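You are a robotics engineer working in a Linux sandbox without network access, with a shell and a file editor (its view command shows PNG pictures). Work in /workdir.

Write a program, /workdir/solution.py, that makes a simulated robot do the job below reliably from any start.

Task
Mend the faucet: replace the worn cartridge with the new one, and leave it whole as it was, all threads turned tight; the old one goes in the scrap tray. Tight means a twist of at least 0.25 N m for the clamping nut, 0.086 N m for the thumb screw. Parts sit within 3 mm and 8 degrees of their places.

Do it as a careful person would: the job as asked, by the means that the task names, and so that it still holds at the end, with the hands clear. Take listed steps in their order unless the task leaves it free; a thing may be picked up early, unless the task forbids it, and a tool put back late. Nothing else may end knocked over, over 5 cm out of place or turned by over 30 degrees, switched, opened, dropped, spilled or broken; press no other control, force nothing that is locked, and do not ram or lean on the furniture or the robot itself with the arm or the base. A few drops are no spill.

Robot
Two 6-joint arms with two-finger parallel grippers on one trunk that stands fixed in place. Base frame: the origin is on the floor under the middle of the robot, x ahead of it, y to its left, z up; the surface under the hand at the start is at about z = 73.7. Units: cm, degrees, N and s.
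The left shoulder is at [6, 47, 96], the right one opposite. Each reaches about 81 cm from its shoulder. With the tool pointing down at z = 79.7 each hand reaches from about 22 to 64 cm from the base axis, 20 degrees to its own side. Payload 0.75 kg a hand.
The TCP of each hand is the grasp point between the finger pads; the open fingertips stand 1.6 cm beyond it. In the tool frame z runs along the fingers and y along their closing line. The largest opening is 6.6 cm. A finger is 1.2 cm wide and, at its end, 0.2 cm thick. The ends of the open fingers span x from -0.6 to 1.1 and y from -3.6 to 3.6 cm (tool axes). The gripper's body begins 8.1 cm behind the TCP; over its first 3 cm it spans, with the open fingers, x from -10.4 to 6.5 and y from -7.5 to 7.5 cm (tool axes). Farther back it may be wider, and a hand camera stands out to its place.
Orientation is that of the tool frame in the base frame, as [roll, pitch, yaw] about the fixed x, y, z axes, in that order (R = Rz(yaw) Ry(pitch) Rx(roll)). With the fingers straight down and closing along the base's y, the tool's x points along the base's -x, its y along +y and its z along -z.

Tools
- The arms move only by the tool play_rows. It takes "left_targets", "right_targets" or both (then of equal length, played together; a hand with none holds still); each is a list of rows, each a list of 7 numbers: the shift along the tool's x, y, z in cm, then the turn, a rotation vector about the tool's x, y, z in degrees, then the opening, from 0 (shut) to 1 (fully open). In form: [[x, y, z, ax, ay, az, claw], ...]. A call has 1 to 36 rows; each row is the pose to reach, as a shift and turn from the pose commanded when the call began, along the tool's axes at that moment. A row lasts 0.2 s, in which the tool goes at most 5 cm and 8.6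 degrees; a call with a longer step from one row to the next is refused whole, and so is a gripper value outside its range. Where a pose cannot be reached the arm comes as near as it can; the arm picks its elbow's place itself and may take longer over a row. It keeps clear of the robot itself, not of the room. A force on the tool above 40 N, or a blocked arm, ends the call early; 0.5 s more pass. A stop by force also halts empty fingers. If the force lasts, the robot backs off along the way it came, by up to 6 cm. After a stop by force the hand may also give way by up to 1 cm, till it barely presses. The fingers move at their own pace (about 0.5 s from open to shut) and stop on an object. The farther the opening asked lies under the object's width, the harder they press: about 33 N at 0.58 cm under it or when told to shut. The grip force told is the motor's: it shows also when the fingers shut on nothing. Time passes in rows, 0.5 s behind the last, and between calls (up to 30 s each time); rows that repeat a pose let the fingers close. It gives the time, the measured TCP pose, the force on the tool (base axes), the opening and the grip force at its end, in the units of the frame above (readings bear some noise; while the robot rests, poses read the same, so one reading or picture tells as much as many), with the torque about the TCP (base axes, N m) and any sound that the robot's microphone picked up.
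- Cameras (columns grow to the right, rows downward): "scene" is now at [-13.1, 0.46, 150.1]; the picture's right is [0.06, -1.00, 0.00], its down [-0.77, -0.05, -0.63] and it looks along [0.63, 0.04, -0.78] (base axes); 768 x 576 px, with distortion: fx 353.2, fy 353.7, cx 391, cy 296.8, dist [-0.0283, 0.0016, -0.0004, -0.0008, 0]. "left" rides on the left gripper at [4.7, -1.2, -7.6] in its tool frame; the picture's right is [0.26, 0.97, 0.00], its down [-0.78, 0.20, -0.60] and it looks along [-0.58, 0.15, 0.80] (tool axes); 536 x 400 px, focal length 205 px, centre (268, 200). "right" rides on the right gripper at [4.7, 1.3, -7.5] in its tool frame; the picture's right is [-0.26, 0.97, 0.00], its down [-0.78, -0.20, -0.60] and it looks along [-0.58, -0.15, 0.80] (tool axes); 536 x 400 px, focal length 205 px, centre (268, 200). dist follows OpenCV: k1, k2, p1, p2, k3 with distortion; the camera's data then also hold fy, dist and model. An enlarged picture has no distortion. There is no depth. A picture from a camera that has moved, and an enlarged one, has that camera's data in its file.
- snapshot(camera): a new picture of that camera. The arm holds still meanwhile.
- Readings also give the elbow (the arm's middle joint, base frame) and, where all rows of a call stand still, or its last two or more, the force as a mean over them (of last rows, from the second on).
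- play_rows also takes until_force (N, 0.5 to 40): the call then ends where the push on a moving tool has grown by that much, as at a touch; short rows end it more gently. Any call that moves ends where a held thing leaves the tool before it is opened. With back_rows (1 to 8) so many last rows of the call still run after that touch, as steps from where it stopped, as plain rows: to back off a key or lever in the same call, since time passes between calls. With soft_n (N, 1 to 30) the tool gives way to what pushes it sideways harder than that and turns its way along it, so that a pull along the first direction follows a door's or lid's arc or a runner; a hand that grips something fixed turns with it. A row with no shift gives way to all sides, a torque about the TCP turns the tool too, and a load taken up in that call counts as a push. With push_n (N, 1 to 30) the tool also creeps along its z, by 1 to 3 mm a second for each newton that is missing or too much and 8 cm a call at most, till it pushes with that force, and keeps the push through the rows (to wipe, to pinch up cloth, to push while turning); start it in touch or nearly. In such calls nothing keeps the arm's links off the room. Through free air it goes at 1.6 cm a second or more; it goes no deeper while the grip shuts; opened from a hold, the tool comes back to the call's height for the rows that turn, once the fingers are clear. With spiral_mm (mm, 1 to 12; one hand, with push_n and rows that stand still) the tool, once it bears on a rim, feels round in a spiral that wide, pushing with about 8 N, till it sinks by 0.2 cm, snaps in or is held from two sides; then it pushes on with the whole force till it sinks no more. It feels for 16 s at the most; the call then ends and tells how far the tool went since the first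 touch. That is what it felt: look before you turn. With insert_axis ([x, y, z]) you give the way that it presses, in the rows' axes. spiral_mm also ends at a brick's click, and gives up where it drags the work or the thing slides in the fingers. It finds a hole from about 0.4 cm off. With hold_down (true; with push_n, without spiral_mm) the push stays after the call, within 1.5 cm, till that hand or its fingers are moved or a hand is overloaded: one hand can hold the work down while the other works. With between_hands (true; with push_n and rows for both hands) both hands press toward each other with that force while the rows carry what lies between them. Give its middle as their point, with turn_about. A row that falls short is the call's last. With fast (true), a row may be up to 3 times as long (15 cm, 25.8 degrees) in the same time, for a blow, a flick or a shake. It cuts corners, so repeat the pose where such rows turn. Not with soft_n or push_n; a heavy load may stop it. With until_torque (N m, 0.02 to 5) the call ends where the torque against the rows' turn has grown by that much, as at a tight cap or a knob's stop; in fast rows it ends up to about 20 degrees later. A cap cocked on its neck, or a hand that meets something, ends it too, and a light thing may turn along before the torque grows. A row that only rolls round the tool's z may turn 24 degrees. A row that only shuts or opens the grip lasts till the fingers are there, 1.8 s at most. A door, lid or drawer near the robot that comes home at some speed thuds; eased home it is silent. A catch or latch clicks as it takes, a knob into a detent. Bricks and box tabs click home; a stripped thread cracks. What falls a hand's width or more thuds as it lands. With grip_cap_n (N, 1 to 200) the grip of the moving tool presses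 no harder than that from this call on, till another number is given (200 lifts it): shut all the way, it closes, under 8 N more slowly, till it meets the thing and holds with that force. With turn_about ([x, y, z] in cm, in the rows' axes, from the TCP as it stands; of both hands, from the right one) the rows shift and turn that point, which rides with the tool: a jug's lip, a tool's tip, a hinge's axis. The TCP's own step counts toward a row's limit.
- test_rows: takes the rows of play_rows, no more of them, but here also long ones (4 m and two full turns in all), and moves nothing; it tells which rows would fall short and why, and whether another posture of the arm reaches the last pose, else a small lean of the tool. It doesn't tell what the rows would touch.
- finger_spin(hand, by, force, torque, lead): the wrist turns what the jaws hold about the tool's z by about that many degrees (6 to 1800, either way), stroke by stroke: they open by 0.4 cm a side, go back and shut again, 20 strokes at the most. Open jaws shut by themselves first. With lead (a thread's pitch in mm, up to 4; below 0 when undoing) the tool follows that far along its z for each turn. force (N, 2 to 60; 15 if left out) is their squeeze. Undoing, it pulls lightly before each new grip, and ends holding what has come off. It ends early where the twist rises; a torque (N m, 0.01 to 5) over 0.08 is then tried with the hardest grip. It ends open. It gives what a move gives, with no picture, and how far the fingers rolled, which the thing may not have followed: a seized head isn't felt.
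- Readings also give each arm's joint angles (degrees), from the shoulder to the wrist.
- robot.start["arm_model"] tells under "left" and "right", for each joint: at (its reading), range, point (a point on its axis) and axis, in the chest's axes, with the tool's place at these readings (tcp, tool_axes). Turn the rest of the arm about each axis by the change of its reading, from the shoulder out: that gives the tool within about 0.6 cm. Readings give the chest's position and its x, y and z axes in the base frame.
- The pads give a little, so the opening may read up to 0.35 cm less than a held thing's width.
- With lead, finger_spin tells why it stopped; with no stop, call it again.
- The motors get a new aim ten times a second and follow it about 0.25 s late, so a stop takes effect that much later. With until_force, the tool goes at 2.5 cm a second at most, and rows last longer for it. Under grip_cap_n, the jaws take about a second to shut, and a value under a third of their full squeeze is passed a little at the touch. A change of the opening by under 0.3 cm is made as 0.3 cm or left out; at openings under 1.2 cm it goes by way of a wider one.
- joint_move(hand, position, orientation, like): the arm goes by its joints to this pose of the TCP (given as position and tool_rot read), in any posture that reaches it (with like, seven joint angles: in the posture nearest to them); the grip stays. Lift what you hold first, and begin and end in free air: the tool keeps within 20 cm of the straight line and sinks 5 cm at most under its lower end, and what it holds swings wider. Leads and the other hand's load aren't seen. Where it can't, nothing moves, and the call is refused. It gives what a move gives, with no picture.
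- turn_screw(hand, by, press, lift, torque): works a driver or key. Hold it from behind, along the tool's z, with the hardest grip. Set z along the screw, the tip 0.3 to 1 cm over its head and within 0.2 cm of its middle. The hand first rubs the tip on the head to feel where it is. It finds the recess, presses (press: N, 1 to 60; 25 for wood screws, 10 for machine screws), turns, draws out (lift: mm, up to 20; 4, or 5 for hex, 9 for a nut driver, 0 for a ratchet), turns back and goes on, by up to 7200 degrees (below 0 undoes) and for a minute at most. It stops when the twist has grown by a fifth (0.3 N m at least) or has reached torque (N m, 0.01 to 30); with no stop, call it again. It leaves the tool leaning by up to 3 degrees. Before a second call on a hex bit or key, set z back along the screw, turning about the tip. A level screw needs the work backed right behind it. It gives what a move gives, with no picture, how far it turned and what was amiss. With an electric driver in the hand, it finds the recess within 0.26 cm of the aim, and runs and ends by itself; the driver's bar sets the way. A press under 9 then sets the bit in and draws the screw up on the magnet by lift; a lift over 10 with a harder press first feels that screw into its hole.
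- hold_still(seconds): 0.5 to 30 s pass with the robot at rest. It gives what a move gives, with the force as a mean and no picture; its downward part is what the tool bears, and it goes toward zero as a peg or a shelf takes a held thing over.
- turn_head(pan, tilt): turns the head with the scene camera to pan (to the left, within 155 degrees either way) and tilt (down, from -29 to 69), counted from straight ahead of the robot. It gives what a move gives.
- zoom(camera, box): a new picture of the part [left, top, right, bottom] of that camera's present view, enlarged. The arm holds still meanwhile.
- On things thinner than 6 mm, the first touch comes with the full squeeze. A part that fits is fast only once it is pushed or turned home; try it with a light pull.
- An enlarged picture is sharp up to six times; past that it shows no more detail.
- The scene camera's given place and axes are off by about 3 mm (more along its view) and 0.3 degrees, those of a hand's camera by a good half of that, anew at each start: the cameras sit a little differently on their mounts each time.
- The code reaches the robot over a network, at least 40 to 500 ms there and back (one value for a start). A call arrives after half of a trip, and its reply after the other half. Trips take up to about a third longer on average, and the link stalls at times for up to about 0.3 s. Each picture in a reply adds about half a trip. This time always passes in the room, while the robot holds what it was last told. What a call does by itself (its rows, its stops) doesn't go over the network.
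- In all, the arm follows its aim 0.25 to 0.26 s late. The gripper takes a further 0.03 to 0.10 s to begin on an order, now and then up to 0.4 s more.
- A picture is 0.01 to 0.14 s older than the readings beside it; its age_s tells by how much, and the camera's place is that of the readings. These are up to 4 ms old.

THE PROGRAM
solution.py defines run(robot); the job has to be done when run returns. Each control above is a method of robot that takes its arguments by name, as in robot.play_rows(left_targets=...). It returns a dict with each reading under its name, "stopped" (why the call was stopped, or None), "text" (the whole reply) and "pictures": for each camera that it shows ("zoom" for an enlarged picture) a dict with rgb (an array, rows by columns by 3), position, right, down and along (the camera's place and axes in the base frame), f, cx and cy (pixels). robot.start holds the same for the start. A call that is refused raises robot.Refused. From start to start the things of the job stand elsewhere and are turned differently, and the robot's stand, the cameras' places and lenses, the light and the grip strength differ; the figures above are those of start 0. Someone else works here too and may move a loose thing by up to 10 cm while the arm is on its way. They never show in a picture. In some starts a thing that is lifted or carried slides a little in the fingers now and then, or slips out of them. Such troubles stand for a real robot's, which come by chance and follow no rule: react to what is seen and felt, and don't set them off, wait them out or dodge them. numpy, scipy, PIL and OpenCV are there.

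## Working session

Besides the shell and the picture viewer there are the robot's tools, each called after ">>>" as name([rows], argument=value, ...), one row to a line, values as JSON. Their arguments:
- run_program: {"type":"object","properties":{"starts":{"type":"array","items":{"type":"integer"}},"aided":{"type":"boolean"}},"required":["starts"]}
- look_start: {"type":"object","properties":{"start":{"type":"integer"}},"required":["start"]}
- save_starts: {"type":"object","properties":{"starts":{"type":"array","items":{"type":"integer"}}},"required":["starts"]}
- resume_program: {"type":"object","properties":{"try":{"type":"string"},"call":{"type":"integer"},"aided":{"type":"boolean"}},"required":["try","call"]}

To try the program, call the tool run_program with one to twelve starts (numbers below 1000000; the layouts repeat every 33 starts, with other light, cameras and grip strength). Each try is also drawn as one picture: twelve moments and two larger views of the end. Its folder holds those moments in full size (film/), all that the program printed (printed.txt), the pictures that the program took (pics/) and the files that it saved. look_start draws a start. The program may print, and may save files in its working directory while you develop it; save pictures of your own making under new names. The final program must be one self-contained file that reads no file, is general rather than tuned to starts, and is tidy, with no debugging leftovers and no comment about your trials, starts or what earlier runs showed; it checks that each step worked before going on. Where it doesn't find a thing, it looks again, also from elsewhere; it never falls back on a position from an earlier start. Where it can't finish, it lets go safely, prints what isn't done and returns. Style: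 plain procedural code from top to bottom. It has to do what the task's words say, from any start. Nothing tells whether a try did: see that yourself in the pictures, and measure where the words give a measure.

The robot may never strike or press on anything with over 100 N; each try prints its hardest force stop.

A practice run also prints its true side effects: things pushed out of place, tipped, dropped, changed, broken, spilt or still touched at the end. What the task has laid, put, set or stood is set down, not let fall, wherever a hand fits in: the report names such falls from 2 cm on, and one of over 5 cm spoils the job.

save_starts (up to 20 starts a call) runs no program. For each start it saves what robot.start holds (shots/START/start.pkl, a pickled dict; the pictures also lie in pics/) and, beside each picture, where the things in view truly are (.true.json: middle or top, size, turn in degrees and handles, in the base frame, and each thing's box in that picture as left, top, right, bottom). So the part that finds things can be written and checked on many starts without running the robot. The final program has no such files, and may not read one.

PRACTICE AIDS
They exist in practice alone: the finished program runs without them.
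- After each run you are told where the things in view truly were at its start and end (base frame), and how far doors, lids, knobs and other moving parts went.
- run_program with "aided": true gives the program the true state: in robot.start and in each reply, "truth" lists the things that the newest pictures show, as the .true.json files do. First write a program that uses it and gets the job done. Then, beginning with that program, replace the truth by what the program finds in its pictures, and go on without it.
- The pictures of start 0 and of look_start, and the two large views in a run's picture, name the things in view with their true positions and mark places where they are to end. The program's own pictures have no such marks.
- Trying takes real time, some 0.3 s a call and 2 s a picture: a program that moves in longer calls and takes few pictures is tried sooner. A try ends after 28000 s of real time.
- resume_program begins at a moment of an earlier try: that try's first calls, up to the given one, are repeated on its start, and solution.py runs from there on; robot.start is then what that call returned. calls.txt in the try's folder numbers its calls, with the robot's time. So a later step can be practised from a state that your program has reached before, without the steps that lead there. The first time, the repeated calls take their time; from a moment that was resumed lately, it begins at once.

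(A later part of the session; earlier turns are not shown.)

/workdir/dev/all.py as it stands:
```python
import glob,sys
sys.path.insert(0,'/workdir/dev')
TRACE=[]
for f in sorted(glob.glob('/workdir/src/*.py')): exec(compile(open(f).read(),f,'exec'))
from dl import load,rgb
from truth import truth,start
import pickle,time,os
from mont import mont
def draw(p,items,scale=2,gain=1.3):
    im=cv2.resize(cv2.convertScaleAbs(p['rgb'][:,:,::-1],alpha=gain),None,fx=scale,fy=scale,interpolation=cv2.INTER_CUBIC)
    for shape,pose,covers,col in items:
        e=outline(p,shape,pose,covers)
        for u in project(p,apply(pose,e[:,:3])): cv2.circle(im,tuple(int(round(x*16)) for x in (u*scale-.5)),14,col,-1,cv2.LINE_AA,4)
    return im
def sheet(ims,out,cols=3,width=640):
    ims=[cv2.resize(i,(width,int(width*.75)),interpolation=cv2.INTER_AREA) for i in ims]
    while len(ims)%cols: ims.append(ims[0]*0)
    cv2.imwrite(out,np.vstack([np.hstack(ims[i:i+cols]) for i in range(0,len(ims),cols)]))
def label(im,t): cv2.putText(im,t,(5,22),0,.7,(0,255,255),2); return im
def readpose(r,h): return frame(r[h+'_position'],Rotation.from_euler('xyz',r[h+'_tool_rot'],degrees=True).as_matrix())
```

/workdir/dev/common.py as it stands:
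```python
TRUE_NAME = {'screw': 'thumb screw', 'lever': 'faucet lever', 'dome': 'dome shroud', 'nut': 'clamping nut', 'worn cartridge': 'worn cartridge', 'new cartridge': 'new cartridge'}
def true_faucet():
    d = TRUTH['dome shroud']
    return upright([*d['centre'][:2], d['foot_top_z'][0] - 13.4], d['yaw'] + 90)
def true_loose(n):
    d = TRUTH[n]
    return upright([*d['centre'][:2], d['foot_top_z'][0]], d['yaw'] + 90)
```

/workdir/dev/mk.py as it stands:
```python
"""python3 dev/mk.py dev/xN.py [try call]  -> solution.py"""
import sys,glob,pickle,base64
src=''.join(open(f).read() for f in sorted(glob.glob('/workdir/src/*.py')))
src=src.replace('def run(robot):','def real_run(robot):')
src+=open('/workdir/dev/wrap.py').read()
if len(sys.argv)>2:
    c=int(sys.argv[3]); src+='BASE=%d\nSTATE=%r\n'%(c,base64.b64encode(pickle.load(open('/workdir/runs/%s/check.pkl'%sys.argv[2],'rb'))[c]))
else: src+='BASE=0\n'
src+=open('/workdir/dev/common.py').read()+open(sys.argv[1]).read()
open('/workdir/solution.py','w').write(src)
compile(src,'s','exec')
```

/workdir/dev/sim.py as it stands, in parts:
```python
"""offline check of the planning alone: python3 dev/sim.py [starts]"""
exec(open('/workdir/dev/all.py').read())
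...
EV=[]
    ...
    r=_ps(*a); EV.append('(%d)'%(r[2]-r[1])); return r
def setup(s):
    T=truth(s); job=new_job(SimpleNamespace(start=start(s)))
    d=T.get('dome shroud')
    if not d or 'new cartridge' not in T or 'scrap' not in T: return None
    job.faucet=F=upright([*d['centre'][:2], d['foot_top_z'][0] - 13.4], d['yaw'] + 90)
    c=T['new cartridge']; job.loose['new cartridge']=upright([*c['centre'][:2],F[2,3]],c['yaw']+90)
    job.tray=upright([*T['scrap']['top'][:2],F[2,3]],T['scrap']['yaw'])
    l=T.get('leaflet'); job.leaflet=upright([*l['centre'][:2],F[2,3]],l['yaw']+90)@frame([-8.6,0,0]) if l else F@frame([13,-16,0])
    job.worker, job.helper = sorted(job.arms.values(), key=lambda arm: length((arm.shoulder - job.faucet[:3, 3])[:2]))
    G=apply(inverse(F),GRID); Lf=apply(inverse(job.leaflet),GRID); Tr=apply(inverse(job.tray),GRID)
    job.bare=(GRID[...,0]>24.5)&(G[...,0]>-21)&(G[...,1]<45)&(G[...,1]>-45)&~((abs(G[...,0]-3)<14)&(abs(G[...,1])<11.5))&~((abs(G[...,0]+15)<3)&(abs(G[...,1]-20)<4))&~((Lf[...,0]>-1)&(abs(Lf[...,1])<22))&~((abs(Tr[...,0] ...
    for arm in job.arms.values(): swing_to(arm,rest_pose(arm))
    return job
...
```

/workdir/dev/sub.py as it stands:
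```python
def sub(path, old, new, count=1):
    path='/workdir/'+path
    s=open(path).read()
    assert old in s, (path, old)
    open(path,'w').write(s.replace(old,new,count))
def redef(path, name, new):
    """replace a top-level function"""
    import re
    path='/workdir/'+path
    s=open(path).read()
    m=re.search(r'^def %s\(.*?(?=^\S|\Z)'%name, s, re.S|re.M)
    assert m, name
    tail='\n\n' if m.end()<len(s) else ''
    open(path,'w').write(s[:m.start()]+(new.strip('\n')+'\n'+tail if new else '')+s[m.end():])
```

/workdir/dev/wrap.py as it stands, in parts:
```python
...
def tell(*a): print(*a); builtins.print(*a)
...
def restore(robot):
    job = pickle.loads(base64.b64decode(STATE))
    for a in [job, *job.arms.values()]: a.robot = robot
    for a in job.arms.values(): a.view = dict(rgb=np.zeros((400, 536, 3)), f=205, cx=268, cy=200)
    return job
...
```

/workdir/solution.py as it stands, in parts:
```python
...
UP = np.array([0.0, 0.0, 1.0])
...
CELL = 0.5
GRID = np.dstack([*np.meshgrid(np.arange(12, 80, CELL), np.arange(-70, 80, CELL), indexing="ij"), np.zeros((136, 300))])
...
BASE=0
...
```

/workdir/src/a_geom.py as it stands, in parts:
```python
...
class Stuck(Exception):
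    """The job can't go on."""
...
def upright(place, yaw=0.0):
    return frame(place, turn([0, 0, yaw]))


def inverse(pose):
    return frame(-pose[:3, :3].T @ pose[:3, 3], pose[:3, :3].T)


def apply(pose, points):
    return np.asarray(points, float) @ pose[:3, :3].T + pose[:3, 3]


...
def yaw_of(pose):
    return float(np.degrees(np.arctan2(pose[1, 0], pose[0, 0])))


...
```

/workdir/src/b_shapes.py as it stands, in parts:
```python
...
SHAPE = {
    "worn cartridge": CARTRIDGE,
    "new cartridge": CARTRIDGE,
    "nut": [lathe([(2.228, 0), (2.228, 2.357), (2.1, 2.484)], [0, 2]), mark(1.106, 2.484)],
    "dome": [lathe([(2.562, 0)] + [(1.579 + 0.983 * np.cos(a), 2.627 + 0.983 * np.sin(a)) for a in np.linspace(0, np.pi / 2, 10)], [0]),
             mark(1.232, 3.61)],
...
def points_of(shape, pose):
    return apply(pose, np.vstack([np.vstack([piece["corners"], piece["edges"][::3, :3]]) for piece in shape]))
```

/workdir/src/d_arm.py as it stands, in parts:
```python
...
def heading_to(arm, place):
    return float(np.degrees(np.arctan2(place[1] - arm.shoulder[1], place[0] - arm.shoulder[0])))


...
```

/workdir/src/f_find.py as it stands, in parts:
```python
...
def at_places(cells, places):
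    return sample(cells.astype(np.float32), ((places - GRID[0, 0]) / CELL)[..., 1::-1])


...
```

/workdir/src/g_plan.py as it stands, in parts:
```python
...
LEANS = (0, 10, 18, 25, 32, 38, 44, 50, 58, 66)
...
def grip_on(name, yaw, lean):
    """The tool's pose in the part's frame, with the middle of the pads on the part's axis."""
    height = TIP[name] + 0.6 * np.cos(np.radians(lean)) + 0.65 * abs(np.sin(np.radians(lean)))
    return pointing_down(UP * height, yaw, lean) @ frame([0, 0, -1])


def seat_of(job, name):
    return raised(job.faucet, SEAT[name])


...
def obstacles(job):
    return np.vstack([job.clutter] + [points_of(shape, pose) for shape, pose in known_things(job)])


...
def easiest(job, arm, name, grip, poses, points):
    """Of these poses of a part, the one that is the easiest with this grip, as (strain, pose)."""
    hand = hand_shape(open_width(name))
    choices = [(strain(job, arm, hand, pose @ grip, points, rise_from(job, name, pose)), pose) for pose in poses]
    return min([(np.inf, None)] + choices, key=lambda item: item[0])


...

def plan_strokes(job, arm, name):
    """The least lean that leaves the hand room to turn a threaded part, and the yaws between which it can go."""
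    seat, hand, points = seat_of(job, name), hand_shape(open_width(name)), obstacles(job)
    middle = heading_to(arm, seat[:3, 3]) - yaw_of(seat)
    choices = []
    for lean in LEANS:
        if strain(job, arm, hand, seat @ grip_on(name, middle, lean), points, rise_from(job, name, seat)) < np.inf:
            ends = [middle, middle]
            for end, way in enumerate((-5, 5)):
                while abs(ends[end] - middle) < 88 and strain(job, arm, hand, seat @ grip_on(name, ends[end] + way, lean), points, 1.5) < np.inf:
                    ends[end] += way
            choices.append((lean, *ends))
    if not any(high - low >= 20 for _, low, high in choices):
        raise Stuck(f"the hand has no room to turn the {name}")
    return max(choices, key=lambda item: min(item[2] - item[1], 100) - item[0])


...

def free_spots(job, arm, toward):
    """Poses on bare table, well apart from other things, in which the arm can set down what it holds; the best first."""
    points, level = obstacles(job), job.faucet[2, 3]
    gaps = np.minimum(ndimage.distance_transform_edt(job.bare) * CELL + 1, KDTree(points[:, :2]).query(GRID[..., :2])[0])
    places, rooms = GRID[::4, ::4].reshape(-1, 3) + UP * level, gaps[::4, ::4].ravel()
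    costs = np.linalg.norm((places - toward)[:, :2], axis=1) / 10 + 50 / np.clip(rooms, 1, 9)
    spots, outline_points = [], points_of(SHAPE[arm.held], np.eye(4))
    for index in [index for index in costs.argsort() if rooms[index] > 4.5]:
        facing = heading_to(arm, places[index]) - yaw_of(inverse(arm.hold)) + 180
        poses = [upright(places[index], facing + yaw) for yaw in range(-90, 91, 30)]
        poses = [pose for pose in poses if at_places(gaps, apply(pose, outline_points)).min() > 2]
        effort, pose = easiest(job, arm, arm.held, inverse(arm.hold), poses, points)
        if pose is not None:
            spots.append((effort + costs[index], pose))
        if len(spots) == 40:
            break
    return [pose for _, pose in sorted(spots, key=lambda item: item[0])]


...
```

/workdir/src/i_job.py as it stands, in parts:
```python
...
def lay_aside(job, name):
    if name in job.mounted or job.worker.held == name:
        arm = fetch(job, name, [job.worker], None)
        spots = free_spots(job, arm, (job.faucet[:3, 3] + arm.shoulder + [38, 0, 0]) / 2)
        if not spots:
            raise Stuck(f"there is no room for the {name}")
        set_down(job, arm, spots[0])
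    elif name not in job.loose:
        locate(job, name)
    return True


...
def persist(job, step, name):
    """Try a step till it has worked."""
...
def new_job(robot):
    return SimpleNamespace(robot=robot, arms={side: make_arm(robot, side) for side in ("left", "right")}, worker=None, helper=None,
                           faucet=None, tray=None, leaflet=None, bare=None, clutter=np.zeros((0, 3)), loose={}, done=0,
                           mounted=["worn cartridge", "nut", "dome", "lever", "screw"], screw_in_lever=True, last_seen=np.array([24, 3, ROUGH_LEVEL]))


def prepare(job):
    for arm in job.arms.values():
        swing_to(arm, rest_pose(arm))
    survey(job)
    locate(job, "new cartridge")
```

```bash
cd /workdir && python3 - <<'E'
exec(open('dev/sub.py').read())
redef('src/g_plan.py','plan_strokes','''
def plan_strokes(job, arm, name):
    """The least lean that leaves the hand room to turn a threaded part, and the yaws between which it can go."""
    seat, points = seat_of(job, name), obstacles(job)
    middle = round(heading_to(arm, seat[:3, 3]) - yaw_of(seat))
    choices = []
    for lean in LEANS:
        ends = [middle, middle]
        for end, way in enumerate((-5, 5)):
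            while abs(ends[end] - middle) < 90 and easiest(job, arm, name, grip_on(name, ends[end] + way, lean), [seat], points)[0] < np.inf:
                ends[end] += way
        choices.append((lean, *ends))
    if not any(high - low >= 20 for _, low, high in choices):
        raise Stuck(f"the hand has no room to turn the {name}")
    return max(choices, key=lambda item: min(item[2] - item[1], 100) - item[0] / 4)
''')
redef('src/g_plan.py','free_spots','''
def free_spots(job, arm, toward):
    """Poses on bare table, well apart from other things, in which the arm can set down what it holds; the best first."""
    points, footprint = obstacles(job), points_of(SHAPE[arm.held], np.eye(4))
    gaps = np.minimum(ndimage.distance_transform_edt(job.bare) * CELL + 1, KDTree(points[:, :2]).query(GRID[..., :2])[0])
    places, rooms = GRID[::3, ::3].reshape(-1, 3) + UP * job.faucet[2, 3], gaps[::3, ::3].ravel()
    costs = np.linalg.norm((places - toward)[:, :2], axis=1) / 10 + 50 / np.clip(rooms, 1, 9)
    for index in [index for index in costs.argsort() if rooms[index] > 3]:
        facing = heading_to(arm, places[index]) - yaw_of(inverse(arm.hold)) + 180
        poses = [upright(places[index], facing + yaw) for yaw in range(-90, 91, 30)]
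        poses = [pose for pose in poses if at_places(gaps, apply(pose, footprint)).min() > 1.5]
        choices = [easiest(job, arm, arm.held, inverse(arm.hold), [pose], points) for pose in poses]
        yield from (pose for effort, pose in sorted(choices, key=lambda item: item[0])[:3] if effort < 7)
''')
sub('src/i_job.py','''        spots = free_spots(job, arm, (job.faucet[:3, 3] + arm.shoulder + [38, 0, 0]) / 2)
        if not spots:
            raise Stuck(f"there is no room for the {name}")
        set_down(job, arm, spots[0])
''','''        spot = next(free_spots(job, arm, (job.faucet[:3, 3] + arm.shoulder + [40, 0, 0]) / 2), None)
        if spot is None:
            raise Stuck(f"there is no room for the {name}")
        set_down(job, arm, spot)
''')
s=open('dev/sim.py').read()
s=s.replace("def setup(s):","""_sd=set_down
def set_down(job,arm,t):
    EV.append('@%.0f,%.0f'%tuple(t[:2,3])); _sd(job,arm,t)
def setup(s):""")
open('dev/sim.py','w').write(s)
E
timeout 570 python3 dev/sim.py 0 3 4 5 10 19 24 28 37 39 43 48 57 58 64 136 1000 | sed 's/(180) //g; s/:L0//g'
```

```text
0 47 scr lev @42,34 dom @54,32 nut @46,44 wor:L18 @34,-10 new nut dom lev 2s
3 45 scr lev @34,40 dom @45,44 nut @36,52 wor @34,-2 wor:R25 @59,-9 new nut dom lev 2s
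4 61 (100) scr:R25 lev:R25 @52,-54 dom:R18 @33,-40 (110) nut:R25 @42,-44 wor:R18 @28,-23 new:R18 nut:R25 dom:R18 lev:R18 2s
5 50 scr lev @45,35 dom @56,38 nut @36,41 wor @33,-2 wor:R0 @49,-16 new:R0 @36,-6 new:L10 nut dom lev 3s
10 56 (140) scr:L10 lev:L10 @45,26 dom:L10 @48,36 (160) nut:L10 @56,23 wor:L10 @28,12 wor:R18 @34,-26 new:L25 nut:L10 dom:L10 lev:L10 9s
19 49 scr lev @42,30 dom @52,34 nut @33,36 wor @27,-6 wor:R0 @39,-22 new:L10 nut dom lev 33s
24 50 scr lev @44,30 dom @54,34 nut @33,35 wor @28,-4 wor:R0 @43,-22 new:L18 nut dom lev 21s
28 36 scr lev @42,50 dom @54,52 nut @33,56 wor @42,10 new nut dom lev 2s
37 32 scr lev @36,52 dom @46,54 nut @33,62 wor @36,4 new nut dom lev 2s
39 57 (100) scr:L10 lev:L10 @46,26 dom:L10 @51,36 (130) nut:L10 @57,23 wor:L38 @33,-19 new:R10 @28,2 new:L10 nut:L10 dom:L10 lev:L10 3s
43 56 (125) scr:L10 lev:L10 @45,26 dom:L10 @48,36 (150) nut:L10 @56,23 wor:L10 @28,12 wor:R25 @34,-26 new:L25 nut:L10 dom:L10 lev:L10 9s
48 64 (100) scr:L44 lev:L25 @63,26 dom:L25 @63,40 (100) nut:L38 @74,30 wor:L32 @36,-15 new:R0 @34,-1 new:L25 nut:L32 dom:L25 lev:L25 2s
57 50 scr lev @44,30 dom @54,34 nut @33,35 wor @28,-4 wor:R0 @43,-22 new:L18 nut dom lev 21s
58 66 (100) scr:R50 lev:R44 @40,-14 dom:R32 @46,-22 (90) nut:R44 @42,8 wor:R32 @30,-23 new:R32 nut:R32 dom:R32 lev:R44 2s
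64 57 (100) scr:L10 lev:L10 @45,26 dom:L10 @56,23 (130) nut:L10 @48,36 wor:L10 @28,11 wor:R18 @36,-28 new:L10 nut:L10 dom:L10 lev:L10 8s
136 61 (110) scr:R32 lev:R25 @52,-54 dom:R18 @32,-38 (110) nut:R25 @40,-44 wor:R18 @28,-23 new:R18 nut:R25 dom:R18 lev:R18 2s
1000 56 (150) scr:L10 lev:L10 @45,26 dom:L10 @48,36 (170) nut:L10 @56,23 wor @28,12 wor:R18 @34,-26 new:L25 nut:L10 dom:L10 lev:L10 8s
```

```bash
cd /workdir && cat > dev/x8.py <<'E'
def verdict(job):
    try:
        job.robot.turn_head(pan=5, tilt=55); job.robot.snapshot(camera='scene')
    except Exception: pass
def main(robot):
    if BASE: job = restore(robot)
    else:
        job = new_job(robot); prepare(job)
    while job.done < len(STEPS):
        persist(job, *STEPS[job.done]); job.done += 1
    tell('t', robot.last['t'])
E
python3 dev/mk.py dev/x8.py
```

```text
(no output)
```

>>> run_program(starts=[0,5], aided=true)

```text
start 0: the program ran to its end; ended at 801 s after 486 calls; force stops 0; side effects: none; picture: runs/025_start0/film.png
truly, at the start (base frame, cm): new cartridge middle [24.6, 6.8, 77.0], turned -55.0 degrees; faucet lever middle [35.5, 14.4, 92.4], turned -96.0 degrees; dome shroud middle [38.8, 14.0, 88.8], turned -96.0 degrees; thumb screw middle [38.8, 14.0, 93.4], turned -96.0 degrees; scrap top [33.6, -10.4, 74.1], turned 138.0 degrees; scrap tray middle [33.6, -10.4, 75.1], turned 138.0 degrees; leaflet middle [58.4, -4.1, 86.9], turned -107.0 degrees; drilled block middle [26.0, 35.5, 74.8], turned -96.0 degrees
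truly, at the end (base frame, cm): faucet lever middle [42.2, 13.8, 92.4], turned 87.0 degrees; dome shroud middle [38.8, 14.0, 88.8], turned -179.0 degrees; thumb screw middle [38.8, 14.0, 93.4], turned -160.0 degrees; worn cartridge middle [33.5, -9.9, 77.4], turned -149.0 degrees; scrap top [33.6, -10.4, 74.1], turned 138.0 degrees; drilled block middle [26.0, 35.5, 74.8], turned -96.0 degrees; dehumidifier switch middle [39.9, -47.4, 72.9], turned to -0.0 degrees (shut 0.0, open 50.0); humidity dial middle [38.0, -70.4, 72.7], turned to 0.0 degrees (shut 0.0, open 180.0)
truly, parts that move: dehumidifier switch turns from 0 (shut) to 50 (open) degrees: -0 at the start, -0 to -0 on the way, -0 at the end; humidity dial turns from 0 (shut) to 180 (open) degrees: 0 at the start, 0 to 0 on the way, 0 at the end
[377] MISHAP the lever is no longer where it was
t 800.7
calls 486 pictures 87 real 828 s

start 5: the program ran to its end; ended at 805 s after 530 calls; force stops 0; side effects: none; picture: runs/025_start5/film.png
truly, at the start (base frame, cm): new cartridge middle [42.1, -5.9, 77.8], turned 66.0 degrees; faucet lever middle [41.8, 14.7, 93.3], turned -80.0 degrees; dome shroud middle [45.0, 15.3, 89.7], turned -80.0 degrees; thumb screw middle [45.0, 15.3, 94.2], turned -80.0 degrees; scrap top [48.8, -16.5, 74.9], turned 10.0 degrees; drilled block middle [26.7, 32.3, 75.6], turned -80.0 degrees; scrap tray middle [48.8, -16.5, 75.9], turned 10.0 degrees
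truly, at the end (base frame, cm): faucet lever middle [41.8, 14.6, 93.3], turned -78.0 degrees; dome shroud middle [45.0, 15.3, 89.7], turned -72.0 degrees; thumb screw middle [45.0, 15.3, 94.2], turned 88.0 degrees; worn cartridge middle [49.0, -16.4, 78.2], turned -166.0 degrees; scrap top [48.8, -16.5, 74.9], turned 10.0 degrees; drilled block middle [26.7, 32.3, 75.6], turned -80.0 degrees
[196] MISHAP the fingers didn't get hold of the worn cartridge
[206] MISHAP the fingers didn't get hold of the worn cartridge
t 805.0
calls 530 pictures 73 real 820 s
```

```bash
cd /workdir; grep -v "^     true\|^      down\|grasp" runs/025_start0/dev.txt | grep -v "turned\| in [0-9]" | cut -c1-200 | sed -n 1,140p
```

```text
faucet 0.40 0.23
faucet 0.34 0.24
faucet 0.31 0.20
faucet 0.38 0.25
faucet 0.37 0.24
faucet 0.33 0.18
faucet 0.38 0.20
faucet 0.35 0.22
faucet 0.32 0.25
faucet 0.35 0.24
faucet 0.34 0.21
faucet 0.33 0.25
faucet 0.37 0.22
faucet 0.36 0.23
faucet 0.36 0.06
faucet 0.39 0.16
faucet 0.37 0.31
faucet 0.33 0.58
leaflet 0.76
tray 164
   spots [(0.37, array([24.5,  6.5, 73.8]))]
   match new cartridge 0.69 [24.97  6.43 73.32]
== checkpoint 33 loosen screw
strokes screw 0 -309 -129
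   sight failed 0.49
   sight 0.53 [ 0.35 -0.01  0.02  0.74 -0.37 -1.51] [ 0.   -0.   -0.    0.05  0.02 -0.02]
   sight failed 0.49
   sight failed 0.51
   sight 0.54 [ 0.03 -0.05  0.01 -0.1   0.3  -0.3 ] [ 0.   -0.    0.01 -0.01  0.07 -0.11]
   sight failed 0.50
   sight failed 0.49
[85] pulled 0 0.52 t 139.2 [39.03 13.62 96.11] z [-0.2   0.16] yaw 44.8 F [-0.7, 0.8, -6.1] T [-0.27, -0.21, -0.01] w 1.66 33.0
== checkpoint 88 lay_aside lever
   sight failed 0.46
[95] pulled 0 0.20 t 152.9 [39.07 13.74 93.43] z [-0.   -0.14] yaw -36.2 F [1.6, -3.6, -9.3] T [-0.21, -0.34, 0.03] w 3.72 33.6
[96] pulled 5 0.82 t 154.4 [39.08 13.63 94.25] z [ 0.03 -0.41] yaw -36.3 F [1.5, -1.7, -8.3] T [-0.3, -0.24, 0.07] w 3.72 33.0
   hold lever 0.48 [ 0.04 -0.01  2.12] change [ 0.03 -0.05 -0.06] [-0.53 -2.2   0.61]
   hold lever 0.44 [ 0.04 -0.01  2.09] change [-0.   -0.   -0.03] [-0.21 -0.2   0.85]
set down lever [42.1  35.02 73.81]
== checkpoint 108 lay_aside dome
   sight 0.62 [ 0.07  0.03 -0.03 -0.03  0.17 -0.23] [ 0.03  0.02 -0.02  0.01  0.06 -0.11]
[115] pulled 0 0.02 t 183.8 [39.   13.72 89.43] z [-0.05 -0.08] yaw -25.9 F [4.4, -4.3, -13.6] T [-0.14, -0.19, -0.01] w 4.96 33.4
   [116] play_rows  ['heard: pop']
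[116] pulled 5 0.93 t 185.2 [39.07 13.7  90.36] z [ 0.21 -0.44] yaw -25.9 F [-0.7, 1.8, -6.7] T [-0.18, -0.28, 0.01] w 4.96 32.9
   hold dome 0.74 [-0.04 -0.02  2.17] change [ 0.01 -0.07 -0.04] [-0.2  -0.4   0.24]
   hold dome 0.60 [-0.04 -0.03  2.17] change [-0. -0. -0.] [-0.   -0.06  0.  ]
set down dome [55.55 33.43 73.65]
== checkpoint 127 lay_aside nut
strokes nut 0 -309 -129
   sight 0.61 [-0.04 -0.    0.05  0.21  0.28  0.17] [-0.01  0.    0.04  0.07  0.11  0.11]
[167] pulled 0 0.31 t 278.9 [39.04 13.72 90.43] z [-0.27  0.27] yaw 44.9 F [2.7, -3.0, -9.6] T [-0.35, -0.21, 0.05] w 4.39 33.3
   hold nut 0.60 [ 0.05 -0.01  2.08] change [ 0.01  0.01 -0.07] [-0.43 -0.11 -0.12]
   hold nut 0.59 [0.05 0.01 2.09] change [0.   0.02 0.01] [-0.32  0.16  0.2 ]
set down nut [39.21 45.49 73.74]
== checkpoint 180 deliver worn cartridge
   sight 0.56 [-0.01  0.03 -0.08  0.04 -0.14  0.18] [ 0.    0.02 -0.04  0.02 -0.09  0.08]
[187] pulled 0 0.05 t 310.8 [38.63 13.77 92.68] z [17.17 -1.99] yaw -6.2 F [3.1, -1.1, -15.3] T [-0.38, -0.41, -0.14] w 0.9 33.2
[188] pulled 5 0.02 t 312.2 [38.59 13.8  92.7 ] z [17.1  -1.87] yaw -6.2 F [3.1, -2.8, -19.5] T [-0.5, -0.25, 0.0] w 0.9 32.5
[189] pulled 10 0.12 t 313.8 [38.52 13.78 92.82] z [17.47 -1.39] yaw -7.1 F [0.9, -2.7, -22.7] T [-0.4, 0.01, -0.03] w 0.9 33.2
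[190] pulled 15 0.37 t 315.2 [38.62 13.68 93.19] z [18.58 -0.67] yaw -8.4 F [-1.2, -0.9, -25.7] T [-0.46, 0.09, -0.03] w 0.92 32.9
   hold worn cartridge 0.51 [1.61 0.02 6.04] change [ 0.04 -0.02 -0.  ] [-0.02 -0.19  0.18]
   hold worn cartridge 0.48 [1.63 0.03 5.97] change [ 0.02  0.01 -0.07] [0.14 1.15 0.99]
set down worn cartridge [ 33.65 -10.31  74.32]
== checkpoint 205 deliver new cartridge
   loose new cartridge 0.62 [24.74  6.28 73.97] change [-0.23 -0.15  0.66] [-1.09  0.64  0.08]
   loose new cartridge 0.63 [24.7   6.26 73.95] change [-0.11 -0.13 -0.02] [-1.32  0.87  0.21]
   hold new cartridge 0.54 [1.22 0.1  6.29] change [-0.33  0.04  0.24] [ 0.19 -4.48  2.89]
   hold new cartridge 0.62 [1.45 0.12 6.15] change [ 0.23  0.02 -0.14] [-0.36  3.23  0.64]
   insert new cartridge 0 0.54
   seat new cartridge 0.58 [-0.01  0.03  0.22] [ 1.09 -0.26  4.75] [0.58 0.58 0.58 0.58 0.47 0.3  0.29 0.23 0.2  0.18 0.2  0.2  0.16 0.17 0.16 0.16]
== checkpoint 237 deliver nut
   loose nut 0.61 [39.14 45.53 73.89] change [-0.07  0.03  0.15] [0.54 0.09 0.  ]
   loose nut 0.70 [39.1  45.52 73.81] change [-0.04  0.01 -0.07] [ 0.5   0.18 -0.13]
   hold nut 0.65 [-0.09  0.01  2.21] change [-0.01  0.04  0.01] [-0.51 -0.26 -0.01]
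   hold nut 0.65 [-0.07  0.01  2.21] change [0.02 0.   0.01] [-0.01  0.37  0.05]
   insert nut 0 0.38
   seat nut 0.69 [-0.01  0.02  0.55] [-0.23  0.23  0.  ] [0.37 0.69 0.69 0.68 0.69 0.69 0.26 0.24 0.21 0.18 0.19 0.19 0.16 0.21 0.2  0.21]
== checkpoint 275 tighten nut
strokes nut 0 -309 -129
   sight 0.58 [-0.11 -0.08  0.01  0.33 -0.51  0.1 ] [-0.05 -0.04  0.01  0.2  -0.35  0.08]
== checkpoint 330 snug nut
   seat nut 0.66 [0.02 0.01 0.11] [-0.23  0.39  0.02] [0.66 0.66 0.66 0.66 0.25 0.22 0.23 0.23 0.19 0.16 0.16 0.22 0.22 0.17 0.17 0.17]
== checkpoint 336 deliver dome
   loose dome 0.88 [55.47 33.49 73.67] change [-0.08  0.06  0.02] [ 0.24 -0.14  0.06]
   loose dome 0.88 [55.44 33.45 73.66] change [-0.02 -0.04 -0.01] [ 0.17 -0.21 -0.12]
   hold dome 0.74 [-0.    0.04  2.09] change [ 0.01  0.03 -0.  ] [-0.24 -0.33 -0.  ]
   hold dome 0.73 [0.   0.04 2.09] change [ 0.01 -0.   -0.  ] [-0.12  0.09  0.02]
   insert dome 0 0.13
   [362] play_rows  ['heard: snap']
   seat dome 0.70 [ 0.01  0.01 -0.02] [ 0.22 -0.65 -0.  ] [0.7  0.7  0.69 0.64 0.34 0.31 0.31 0.3  0.25 0.21 0.2  0.17 0.17 0.16 0.15 0.24]
== checkpoint 374 deliver lever
   loose lever 0.40 [42.02 35.12 73.83] change [-0.08  0.11  0.01] [-0.03  0.43 -2.16]
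Trying again: the lever is no longer where it was.
[377] MISHAP the lever is no longer where it was
== checkpoint 377 deliver lever
   spots [(0.55, array([43. , 35.5, 73.8])), (0.55, array([34.  , 15.  , 79.93])), (0.4, array([38.5, 31.5, 73.8])), (0.46, array([26.5, 37. , 73.8])), (0.46, array([26. , 33.5, 73.8])), (0.37, array(
   match lever 0.74 [42.62 35.31 73.47]
   loose lever 0.65 [42.09 35.08 73.8 ] change [-0.53 -0.23  0.33] [-0.84  0.77 -0.32]
   loose lever 0.64 [42.05 35.05 73.8 ] change [-0.06 -0.04  0.  ] [-0.4   0.38  0.03]
   hold lever 0.63 [-0.05  0.04  2.01] change [-0.04 -0.08  0.02] [ 0.07 -0.46 -0.26]
   hold lever 0.67 [-0.06  0.04  2.01] change [-0.02  0.    0.  ] [ 0.08 -0.34  0.35]
   insert lever 0 2.03
   hold lever 0.66 [-0.06  0.05  2.  ] change [ 0.    0.01 -0.01] [-0.37  0.14 -0.16]
   insert lever 1 -0.02
   seat lever 0.67 [-0.01  0.04  0.09] [-0.25 -2.26  3.44] [0.44 0.44 0.49 0.53 0.48 0.43 0.44 0.67 0.53 0.48 0.43 0.46 0.67 0.53 0.48 0.18]
== checkpoint 422 tighten screw
strokes screw 0 -309 -129
   sight 0.54 [ 0.03 -0.04  0.02  0.14 -0.16  0.26] [ 0.02 -0.03  0.02  0.11 -0.12  0.23]
== checkpoint 480 snug screw
   seat screw 0.60 [-0.    0.02  0.14] [-0.13  0.78  0.01] [0.59 0.6  0.6  0.29 0.19 0.18 0.28 0.27 0.26 0.26 0.06 0.05 0.03 0.03 0.05 0.05]
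t 800.7
```

View /workdir/runs/025_start0/film.png

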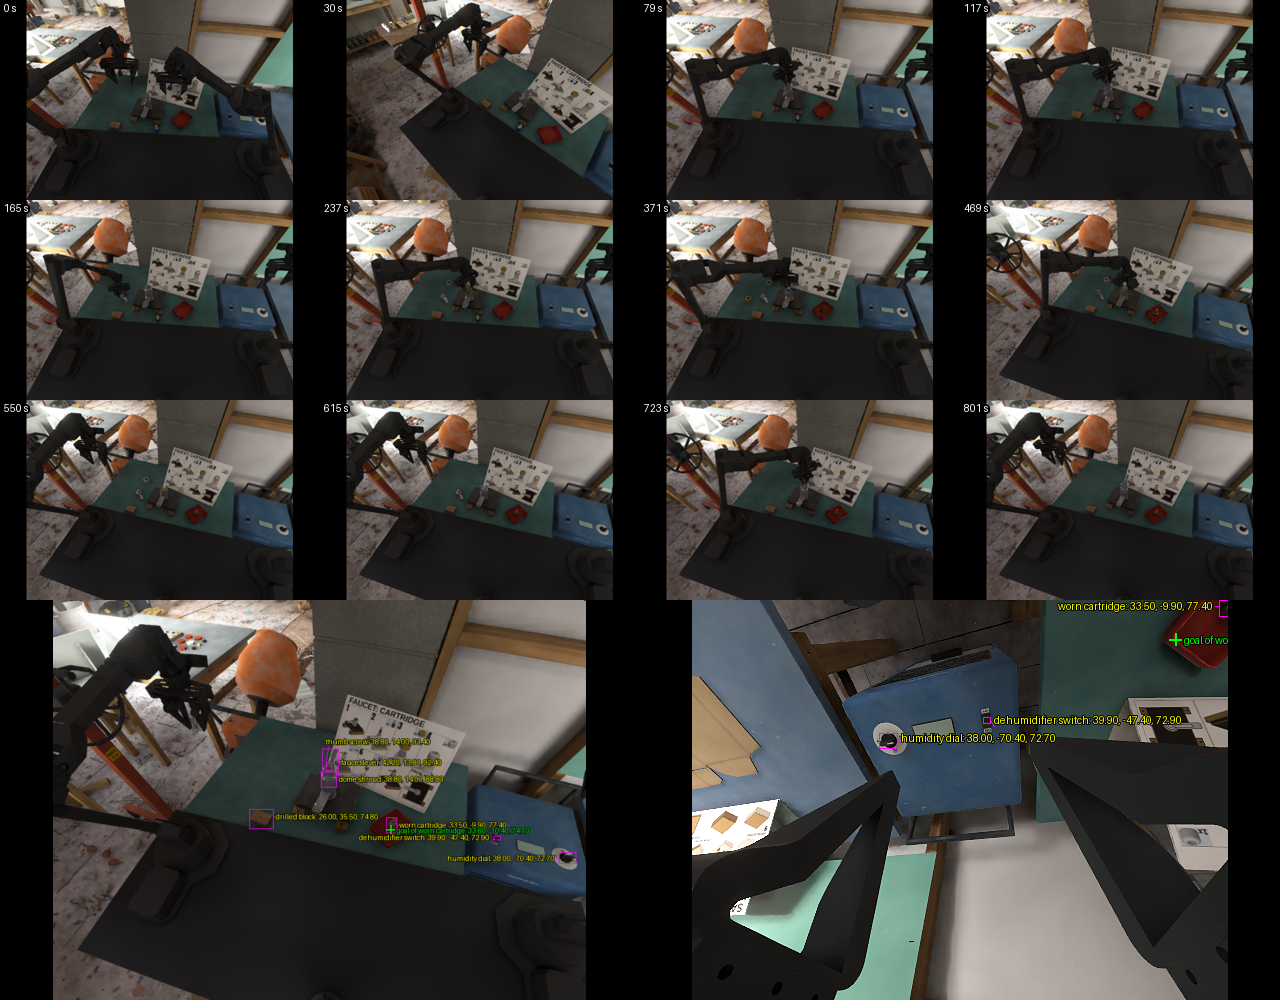

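```bash
cd /workdir && awk '/checkpoint 205/,/checkpoint 237/' runs/025_start0/dev.txt | grep "down\|true" | cut -c1-130; echo; awk '/checkpoint 275/,/checkpoint 330/' runs/025_start0/dev.txt | grep -A1 " in [0-9]" | grep -v "^--" | sed 's/ t [0-9.]* \[.*\] yaw/ yaw/' | paste - - | cut -c1-210;  awk '/checkpoint 422/,/checkpoint 480/' runs/025_start0/dev.txt | grep -A1 " in [0-9]" | grep -v "^--" | sed 's/ t [0-9.]* \[.*\] yaw/ yaw/' | paste - - | cut -c1-210; echo; grep -n "sight\|MISHAP\|grasp worn\|seat\|insert\|faucet 0" runs/025_start5/dev.txt | cut -c1-170
```

```text
     true new cartridge [24.7, 6.9, 80.0] -54.0 1 [76.6, 83.3]
      down 0 0 [-0.04  0.02  1.65] [-0.5, 0.8, 3.8] [38.9, 14.0, 91.1]
      down 0 0 [-0.03 -0.07  1.12] [-0.4, -0.8, 6.7] [38.9, 14.0, 90.6]
      down 0 0 [ 0.13 -0.1   0.98] [-1.4, -0.1, 10.9] [39.0, 13.9, 90.5]
      down 6 0 [ 0.24 -0.07  0.66] [-6.9, 8.8, 1.8] [39.0, 14.0, 90.2]
      down 0 0 [ 0.25 -0.08  0.64] [-0.5, 1.2, 12.3] [39.0, 14.0, 90.1]
      down 6 0 [ 0.35 -0.07  0.54] [-7.0, 8.7, 5.4] [39.0, 14.0, 90.1]
     true new cartridge [39.0, 14.0, 90.1] 87.0 3 [86.7, 93.5]
      down 5 0 [ 0.37 -0.08  0.5 ] [-6.9, 10.5, 7.4] [39.0, 14.0, 90.0]
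      down 5 3 [ 0.28 -0.05  0.36] [-5.2, 7.5, 10.7] [39.0, 14.0, 89.9]
      down 5 6 [ 0.12 -0.01  0.08] [-6.7, 8.4, 12.5] [38.9, 14.0, 89.7]
     true new cartridge [38.9, 14.0, 89.7] 89.0 2 [86.3, 93.1]
     true new cartridge [38.9, 14.0, 89.7] 89.0 2 [86.3, 93.1]

[283] in 0.50 lag [ 0.06 -1.05 -0.9   0.21  0.25  0.38] yaw -134.5 F [-6.6, 5.1, -1.9] T [-0.1, -0.08, 0.08] w 4.41 15.0	     true clamping nut [38.8, 14.0, 89.0] 140.0 0 [87.7, 90.3]
[288] in 1.00 lag [ 0.18 -0.51 -0.2   0.14  0.05  0.33] yaw -134.7 F [-0.7, -1.1, 3.3] T [-0.26, -0.21, 0.05] w 4.41 15.4	     true clamping nut [38.8, 14.0, 88.9] -40.0 0 [87.7, 90.2]
[293] in 1.50 lag [ 0.07 -0.43  0.02  0.11 -0.15  0.51] yaw -134.6 F [0.5, -0.7, 8.5] T [-0.13, -0.12, 0.08] w 4.41 15.8	     true clamping nut [38.8, 14.0, 88.8] 139.0 0 [87.6, 90.1]
[298] in 2.00 lag [ 0.09 -0.14 -0.05  0.21 -0.13  0.72] yaw -134.2 F [-2.1, 0.7, 3.3] T [-0.4, -0.17, 0.16] w 4.39 14.8	     true clamping nut [38.8, 14.0, 88.8] -42.0 0 [87.5, 90.0]
[303] in 2.50 lag [ 0.14 -0.07 -0.29  0.24 -0.1   0.56] yaw -134.4 F [-3.0, 2.5, 4.8] T [-0.18, -0.21, 0.06] w 4.39 16.1	     true clamping nut [38.8, 14.0, 88.7] 138.0 0 [87.4, 90.0]
[308] in 2.62 lag [-0.17 -0.02 -0.01  0.2  -0.18  0.5 ] yaw 0.7 F [2.1, -3.7, 10.0] T [0.31, 0.25, 0.07] w 4.41 16.0	     true clamping nut [38.8, 14.0, 88.7] 94.0 0 [87.4, 89.9]
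[309] in 2.75 lag [-0.12 -0.1  -0.15  0.15  0.05  0.78] yaw -44.1 F [1.1, -0.9, 2.7] T [-0.13, 0.27, 0.11] w 4.41 15.5	     true clamping nut [38.8, 14.0, 88.7] 49.0 0 [87.4, 89.9]
[310] in 2.88 lag [ 0.13 -0.26  0.12  0.14  0.09  0.65] yaw -89.3 F [5.7, -6.6, 7.5] T [0.15, 0.39, 0.13] w 4.41 15.8	     true clamping nut [38.8, 14.0, 88.6] 4.0 0 [87.4, 89.9]
[311] in 3.00 lag [ 0.2  -0.04 -0.12  0.15 -0.13  0.71] yaw -134.3 F [-3.2, 1.5, 6.4] T [-0.37, -0.18, 0.12] w 4.41 15.3	     true clamping nut [38.8, 14.0, 88.6] -41.0 0 [87.4, 89.9]
[316] in 3.12 lag [ 0.02 -0.7  -0.14  0.17 -0.03  2.37] yaw 2.5 F [1.0, -2.1, 1.4] T [-0.32, 0.03, 0.41] w 4.39 16.4	     true clamping nut [38.8, 14.0, 88.6] -84.0 0 [87.3, 89.9]
[317] in 3.25 lag [ 0.03 -0.53 -0.68  0.13 -0.58  0.31] yaw -44.6 F [-3.5, 2.5, 2.1] T [0.35, 0.26, 0.08] w 4.39 16.0	     true clamping nut [38.8, 14.0, 88.6] -92.0 0 [87.3, 89.9]
[318] in 3.38 lag [ 0.06 -0.49 -0.77  0.15  0.06  0.56] yaw -89.3 F [-4.4, 3.9, 1.1] T [-0.01, 0.13, 0.15] w 4.39 13.9	     true clamping nut [38.8, 14.0, 88.6] -93.0 0 [87.3, 89.9]
[319] in 3.50 lag [-0.61 -0.49 -0.67 -0.29  0.2   1.32] yaw -133.1 F [-1.4, 3.2, 0.9] T [0.31, 0.28, 0.25] w 4.3 15.1	     true clamping nut [38.8, 14.0, 88.6] -93.0 0 [87.3, 89.9]
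[324] in 3.62 lag [-0.11 -0.71 -0.53  0.31  0.28  0.66] yaw 1.0 F [2.6, -4.6, 0.6] T [0.01, 0.08, 0.16] w 4.41 14.6	     true clamping nut [38.8, 14.0, 88.6] -93.0 0 [87.3, 89.9]
[325] in 3.75 lag [-0.07 -0.55 -0.39  0.04  0.1   0.78] yaw -44.2 F [-3.1, 3.1, -0.2] T [-0.35, -0.14, 0.16] w 4.41 14.5	     true clamping nut [38.8, 14.0, 88.6] -93.0 0 [87.3, 89.9]
[326] in 3.88 lag [ 0.   -0.87 -0.27  0.11 -0.07  0.64] yaw -89.2 F [6.0, -6.3, 1.7] T [0.13, 0.23, 0.12] w 4.39 14.6	     true clamping nut [38.8, 14.0, 88.6] -93.0 0 [87.3, 89.9]
[327] in 4.00 lag [-0.19 -0.59 -0.59 -0.13 -0.08  0.74] yaw -134.1 F [0.8, 0.1, 0.7] T [0.25, 0.32, 0.14] w 4.39 13.9	     true clamping nut [38.8, 14.0, 88.6] -93.0 0 [87.3, 89.9]
[432] in 0.50 lag [-0.12 -0.93 -0.7   0.07  0.08  0.49] yaw -134.6 F [-8.2, 8.1, -2.7] T [-0.33, -0.21, 0.04] w 1.7 9.2	     true thumb screw [38.8, 14.0, 93.6] 80.0 0 [92.3, 94.8]
[437] in 1.00 lag [ 0.05 -0.18 -0.5   0.19  0.2   0.4 ] yaw -134.6 F [-5.0, 3.5, 1.5] T [0.07, 0.08, 0.02] w 1.7 9.5	     true thumb screw [38.8, 14.0, 93.5] -100.0 0 [92.3, 94.8]
[442] in 1.50 lag [ 0.04 -1.57 -0.28  0.2   0.23  0.13] yaw -134.9 F [4.6, -7.3, -0.9] T [-0.11, -0.29, 0.05] w 1.7 10.2	     true thumb screw [38.8, 14.0, 93.5] 80.0 0 [92.2, 94.7]
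[447] in 2.00 lag [ 0.11  0.06  0.25 -0.05 -0.43  0.23] yaw -135.0 F [0.8, -0.8, 9.6] T [0.19, 0.07, 0.03] w 1.7 9.7	     true thumb screw [38.8, 14.0, 93.5] -100.0 0 [92.2, 94.7]
[452] in 2.50 lag [-0.08 -0.67 -0.3   0.11  0.03 -0.03] yaw -135.3 F [3.1, -3.4, 4.2] T [-0.04, -0.08, 0.08] w 1.7 9.3	     true thumb screw [38.8, 14.0, 93.4] 80.0 0 [92.2, 94.7]
[457] in 2.62 lag [-0.32 -0.15 -0.48 -0.03  0.46  0.16] yaw 0.1 F [-6.6, 6.2, -1.1] T [-0.29, -0.24, 0.06] w 1.7 9.7	     true thumb screw [38.8, 14.0, 93.4] 35.0 0 [92.2, 94.7]
[458] in 2.75 lag [-0.09 -1.66  0.26  0.13  0.5  -0.03] yaw -45.1 F [16.7, -16.2, 1.7] T [0.26, 0.12, 0.04] w 1.7 10.7	     true thumb screw [38.8, 14.0, 93.4] -10.0 0 [92.2, 94.7]
[459] in 2.88 lag [ 0.14 -1.56  0.12  0.06  0.44  0.2 ] yaw -90.0 F [5.6, -5.8, 1.2] T [-0.38, -0.29, 0.01] w 1.7 9.3	     true thumb screw [38.8, 14.0, 93.4] -54.0 0 [92.2, 94.7]
[460] in 3.00 lag [ 0.21 -1.59  0.04  0.12  0.14  0.4 ] yaw -134.8 F [7.3, -8.3, 0.8] T [-0.31, -0.18, 0.02] w 1.7 9.9	     true thumb screw [38.8, 14.0, 93.4] -98.0 0 [92.1, 94.6]
[465] in 3.12 lag [-0.1  -0.27 -0.32  0.14  0.33  0.68] yaw 0.6 F [-3.7, 2.9, 0.2] T [-0.4, -0.2, 0.07] w 1.7 10.0	     true thumb screw [38.8, 14.0, 93.4] -142.0 0 [92.1, 94.6]
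[466] in 3.25 lag [ 0.07 -0.12 -0.48  0.13  0.24  0.69] yaw -44.4 F [1.3, -0.2, 2.6] T [-0.12, -0.04, 0.17] w 1.7 9.7	     true thumb screw [38.8, 14.0, 93.4] -159.0 0 [92.1, 94.6]
[467] in 3.38 lag [ 0.07 -0.04 -0.63  0.05  0.05  0.67] yaw -89.4 F [-7.0, 6.5, 0.0] T [-0.2, -0.27, 0.11] w 1.7 10.0	     true thumb screw [38.8, 14.0, 93.4] -159.0 0 [92.1, 94.6]
[468] in 3.50 lag [-0.19 -1.25 -0.26 -0.29 -0.3   0.79] yaw -134.2 F [6.8, -5.5, 0.6] T [0.22, 0.21, 0.07] w 1.68 9.2	     true thumb screw [38.8, 14.0, 93.4] -160.0 0 [92.1, 94.6]
[473] in 3.62 lag [-0.01 -1.11 -0.16  0.12  0.18  0.74] yaw 0.8 F [6.8, -7.7, 1.3] T [-0.09, -0.22, 0.13] w 1.7 9.5	     true thumb screw [38.8, 14.0, 93.4] -160.0 0 [92.1, 94.6]
[474] in 3.75 lag [-0.2  -1.03 -0.42  0.02  0.05  0.97] yaw -44.2 F [0.4, -1.0, 0.4] T [-0.29, -0.2, 0.12] w 1.7 9.0	     true thumb screw [38.8, 14.0, 93.4] -160.0 0 [92.1, 94.6]
[475] in 3.88 lag [ 0.12 -1.14 -0.41  0.11 -0.23  0.57] yaw -89.5 F [1.8, -2.6, -0.4] T [0.13, 0.13, 0.1] w 1.7 10.3	     true thumb screw [38.8, 14.0, 93.4] -160.0 0 [92.1, 94.6]
[476] in 4.00 lag [-0.28 -1.07 -0.39  0.03 -0.03  0.29] yaw -134.5 F [5.3, -3.8, 0.3] T [0.32, 0.16, 0.09] w 1.68 10.0	     true thumb screw [38.8, 14.0, 93.4] -160.0 0 [92.1, 94.6]

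1:faucet 0.35 0.66
8:   sight 0.72 [-0.29 -0.01  0.08 -0.06 -0.17 -1.98] [-0.    0.   -0.   -0.02 -0.02 -0.02]
9:   sight 0.75 [ 0.06  0.18 -0.05 -0.27  0.14  0.18] [ 0.    0.01 -0.02 -0.09  0.03  0.06]
10:   sight 0.72 [-0.02 -0.05  0.03  0.18 -0.2  -0.05] [-0.   -0.01  0.01  0.06 -0.07 -0.02]
11:   sight 0.74 [ 0.01 -0.    0.    0.06 -0.13 -0.07] [ 0.01 -0.    0.    0.03 -0.06 -0.04]
36:   sight 0.66 [-0.08  0.02 -0.04 -0.14 -0.27 -0.05] [-0.05  0.01 -0.03 -0.1  -0.17 -0.04]
49:   sight 0.70 [ 0.01 -0.02 -0.01  0.1   0.05 -0.02] [ 0.   -0.01 -0.01  0.07  0.03 -0.02]
65:   sight 0.77 [-0.01  0.02  0.02 -0.03 -0.06  0.11] [-0.    0.01  0.02 -0.02 -0.04  0.09]
99:   sight 0.73 [ 0.    0.01  0.02  0.01  0.03 -0.  ] [ 0.    0.01  0.02  0.01  0.02 -0.  ]
100:[162] grasp worn cartridge t 254.4 [45.49 15.24 93.01] z [-0.03 -0.04] yaw -80.0 F [4.19, -3.6, 7.55] T [0.23, 0.24, 0.07] w 0.88 33.3
116:   sight 0.70 [-0.09  0.6  -0.14 -1.79 -2.23  1.05] [-0.    0.   -0.   -0.06 -0.02 -0.04]
117:   sight 0.73 [ 0.04  0.01  0.   -0.18  0.36  0.17] [ 0.    0.   -0.   -0.06  0.11  0.05]
118:   sight 0.65 [ 0.03 -0.   -0.06 -0.25 -0.31 -0.38] [ 0.01  0.01 -0.03 -0.07 -0.1  -0.14]
121:[195] grasp worn cartridge t 304.4 [31.26 -4.32 80.35] z [0.11 0.05] yaw 85.1 F [2.88, 5.57, -1.07] T [-0.26, 0.07, 0.01] w 1.84 32.8
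123:[196] MISHAP the fingers didn't get hold of the worn cartridge
127:[205] grasp worn cartridge t 315.0 [31.3  -4.43 80.31] z [ 0.01 -0.13] yaw 85.4 F [-4.98, -9.09, 1.86] T [0.07, -0.1, 0.03] w 1.84 32.9
129:[206] MISHAP the fingers didn't get hold of the worn cartridge
133:[216] grasp worn cartridge t 326.4 [31.38 -4.28 80.58] z [ 0.08 -0.05] yaw 85.0 F [-3.13, -5.01, 2.94] T [-0.18, 0.01, 0.0] w 0.88 32.9
167:   insert new cartridge 0 0.30
172:   seat new cartridge 0.58 [ 0.01 -0.03  0.01] [-0.48 -0.39  0.88] [0.58 0.53 0.52 0.39 0.39 0.33 0.32 0.32 0.3  0.26 0.28 0.26 0.24 0.24 0.23 0.24]
186:   insert nut 0 0.47
189:   seat nut 0.71 [ 0.01 -0.03  0.5 ] [ 0.02  0.05 -0.  ] [0.55 0.71 0.7  0.7  0.7  0.7  0.24 0.22 0.22 0.22 0.18 0.2  0.18 0.18 0.22 0.24]
193:   sight 0.68 [ 0.09  0.06  0.01 -0.24  0.31  0.27] [ 0.05  0.03  0.01 -0.14  0.18  0.24]
237:   seat nut 0.66 [ 0.01 -0.    0.02] [-0.06  0.3   0.  ] [0.66 0.66 0.66 0.35 0.29 0.27 0.26 0.23 0.23 0.18 0.19 0.26 0.26 0.22 0.18 0.11]
251:   insert dome 0 0.13
261:   seat dome 0.63 [-0.01 -0.   -0.  ] [-0.1   0.28 -0.  ] [0.62 0.63 0.6  0.51 0.27 0.27 0.26 0.19 0.22 0.21 0.15 0.15 0.19 0.18 0.16 0.28]
275:   insert lever 0 0.03
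279:   seat lever 0.47 [ 0.   -0.04  0.13] [ 0.12 -2.21  0.02] [0.38 0.39 0.46 0.46 0.41 0.38 0.38 0.46 0.46 0.4  0.38 0.37 0.47 0.46 0.4  0.23]
283:   sight 0.54 [-0.05 -0.06 -0.04  0.25 -0.13 -0.  ] [-0.03 -0.05 -0.03  0.19 -0.09  0.  ]
327:   seat screw 0.58 [0.   0.02 0.06] [ 0.22 -0.09 -0.01] [0.58 0.58 0.3  0.25 0.27 0.32 0.32 0.32 0.32 0.22 0.18 0.13 0.12 0.09 0.09 0.09]
```

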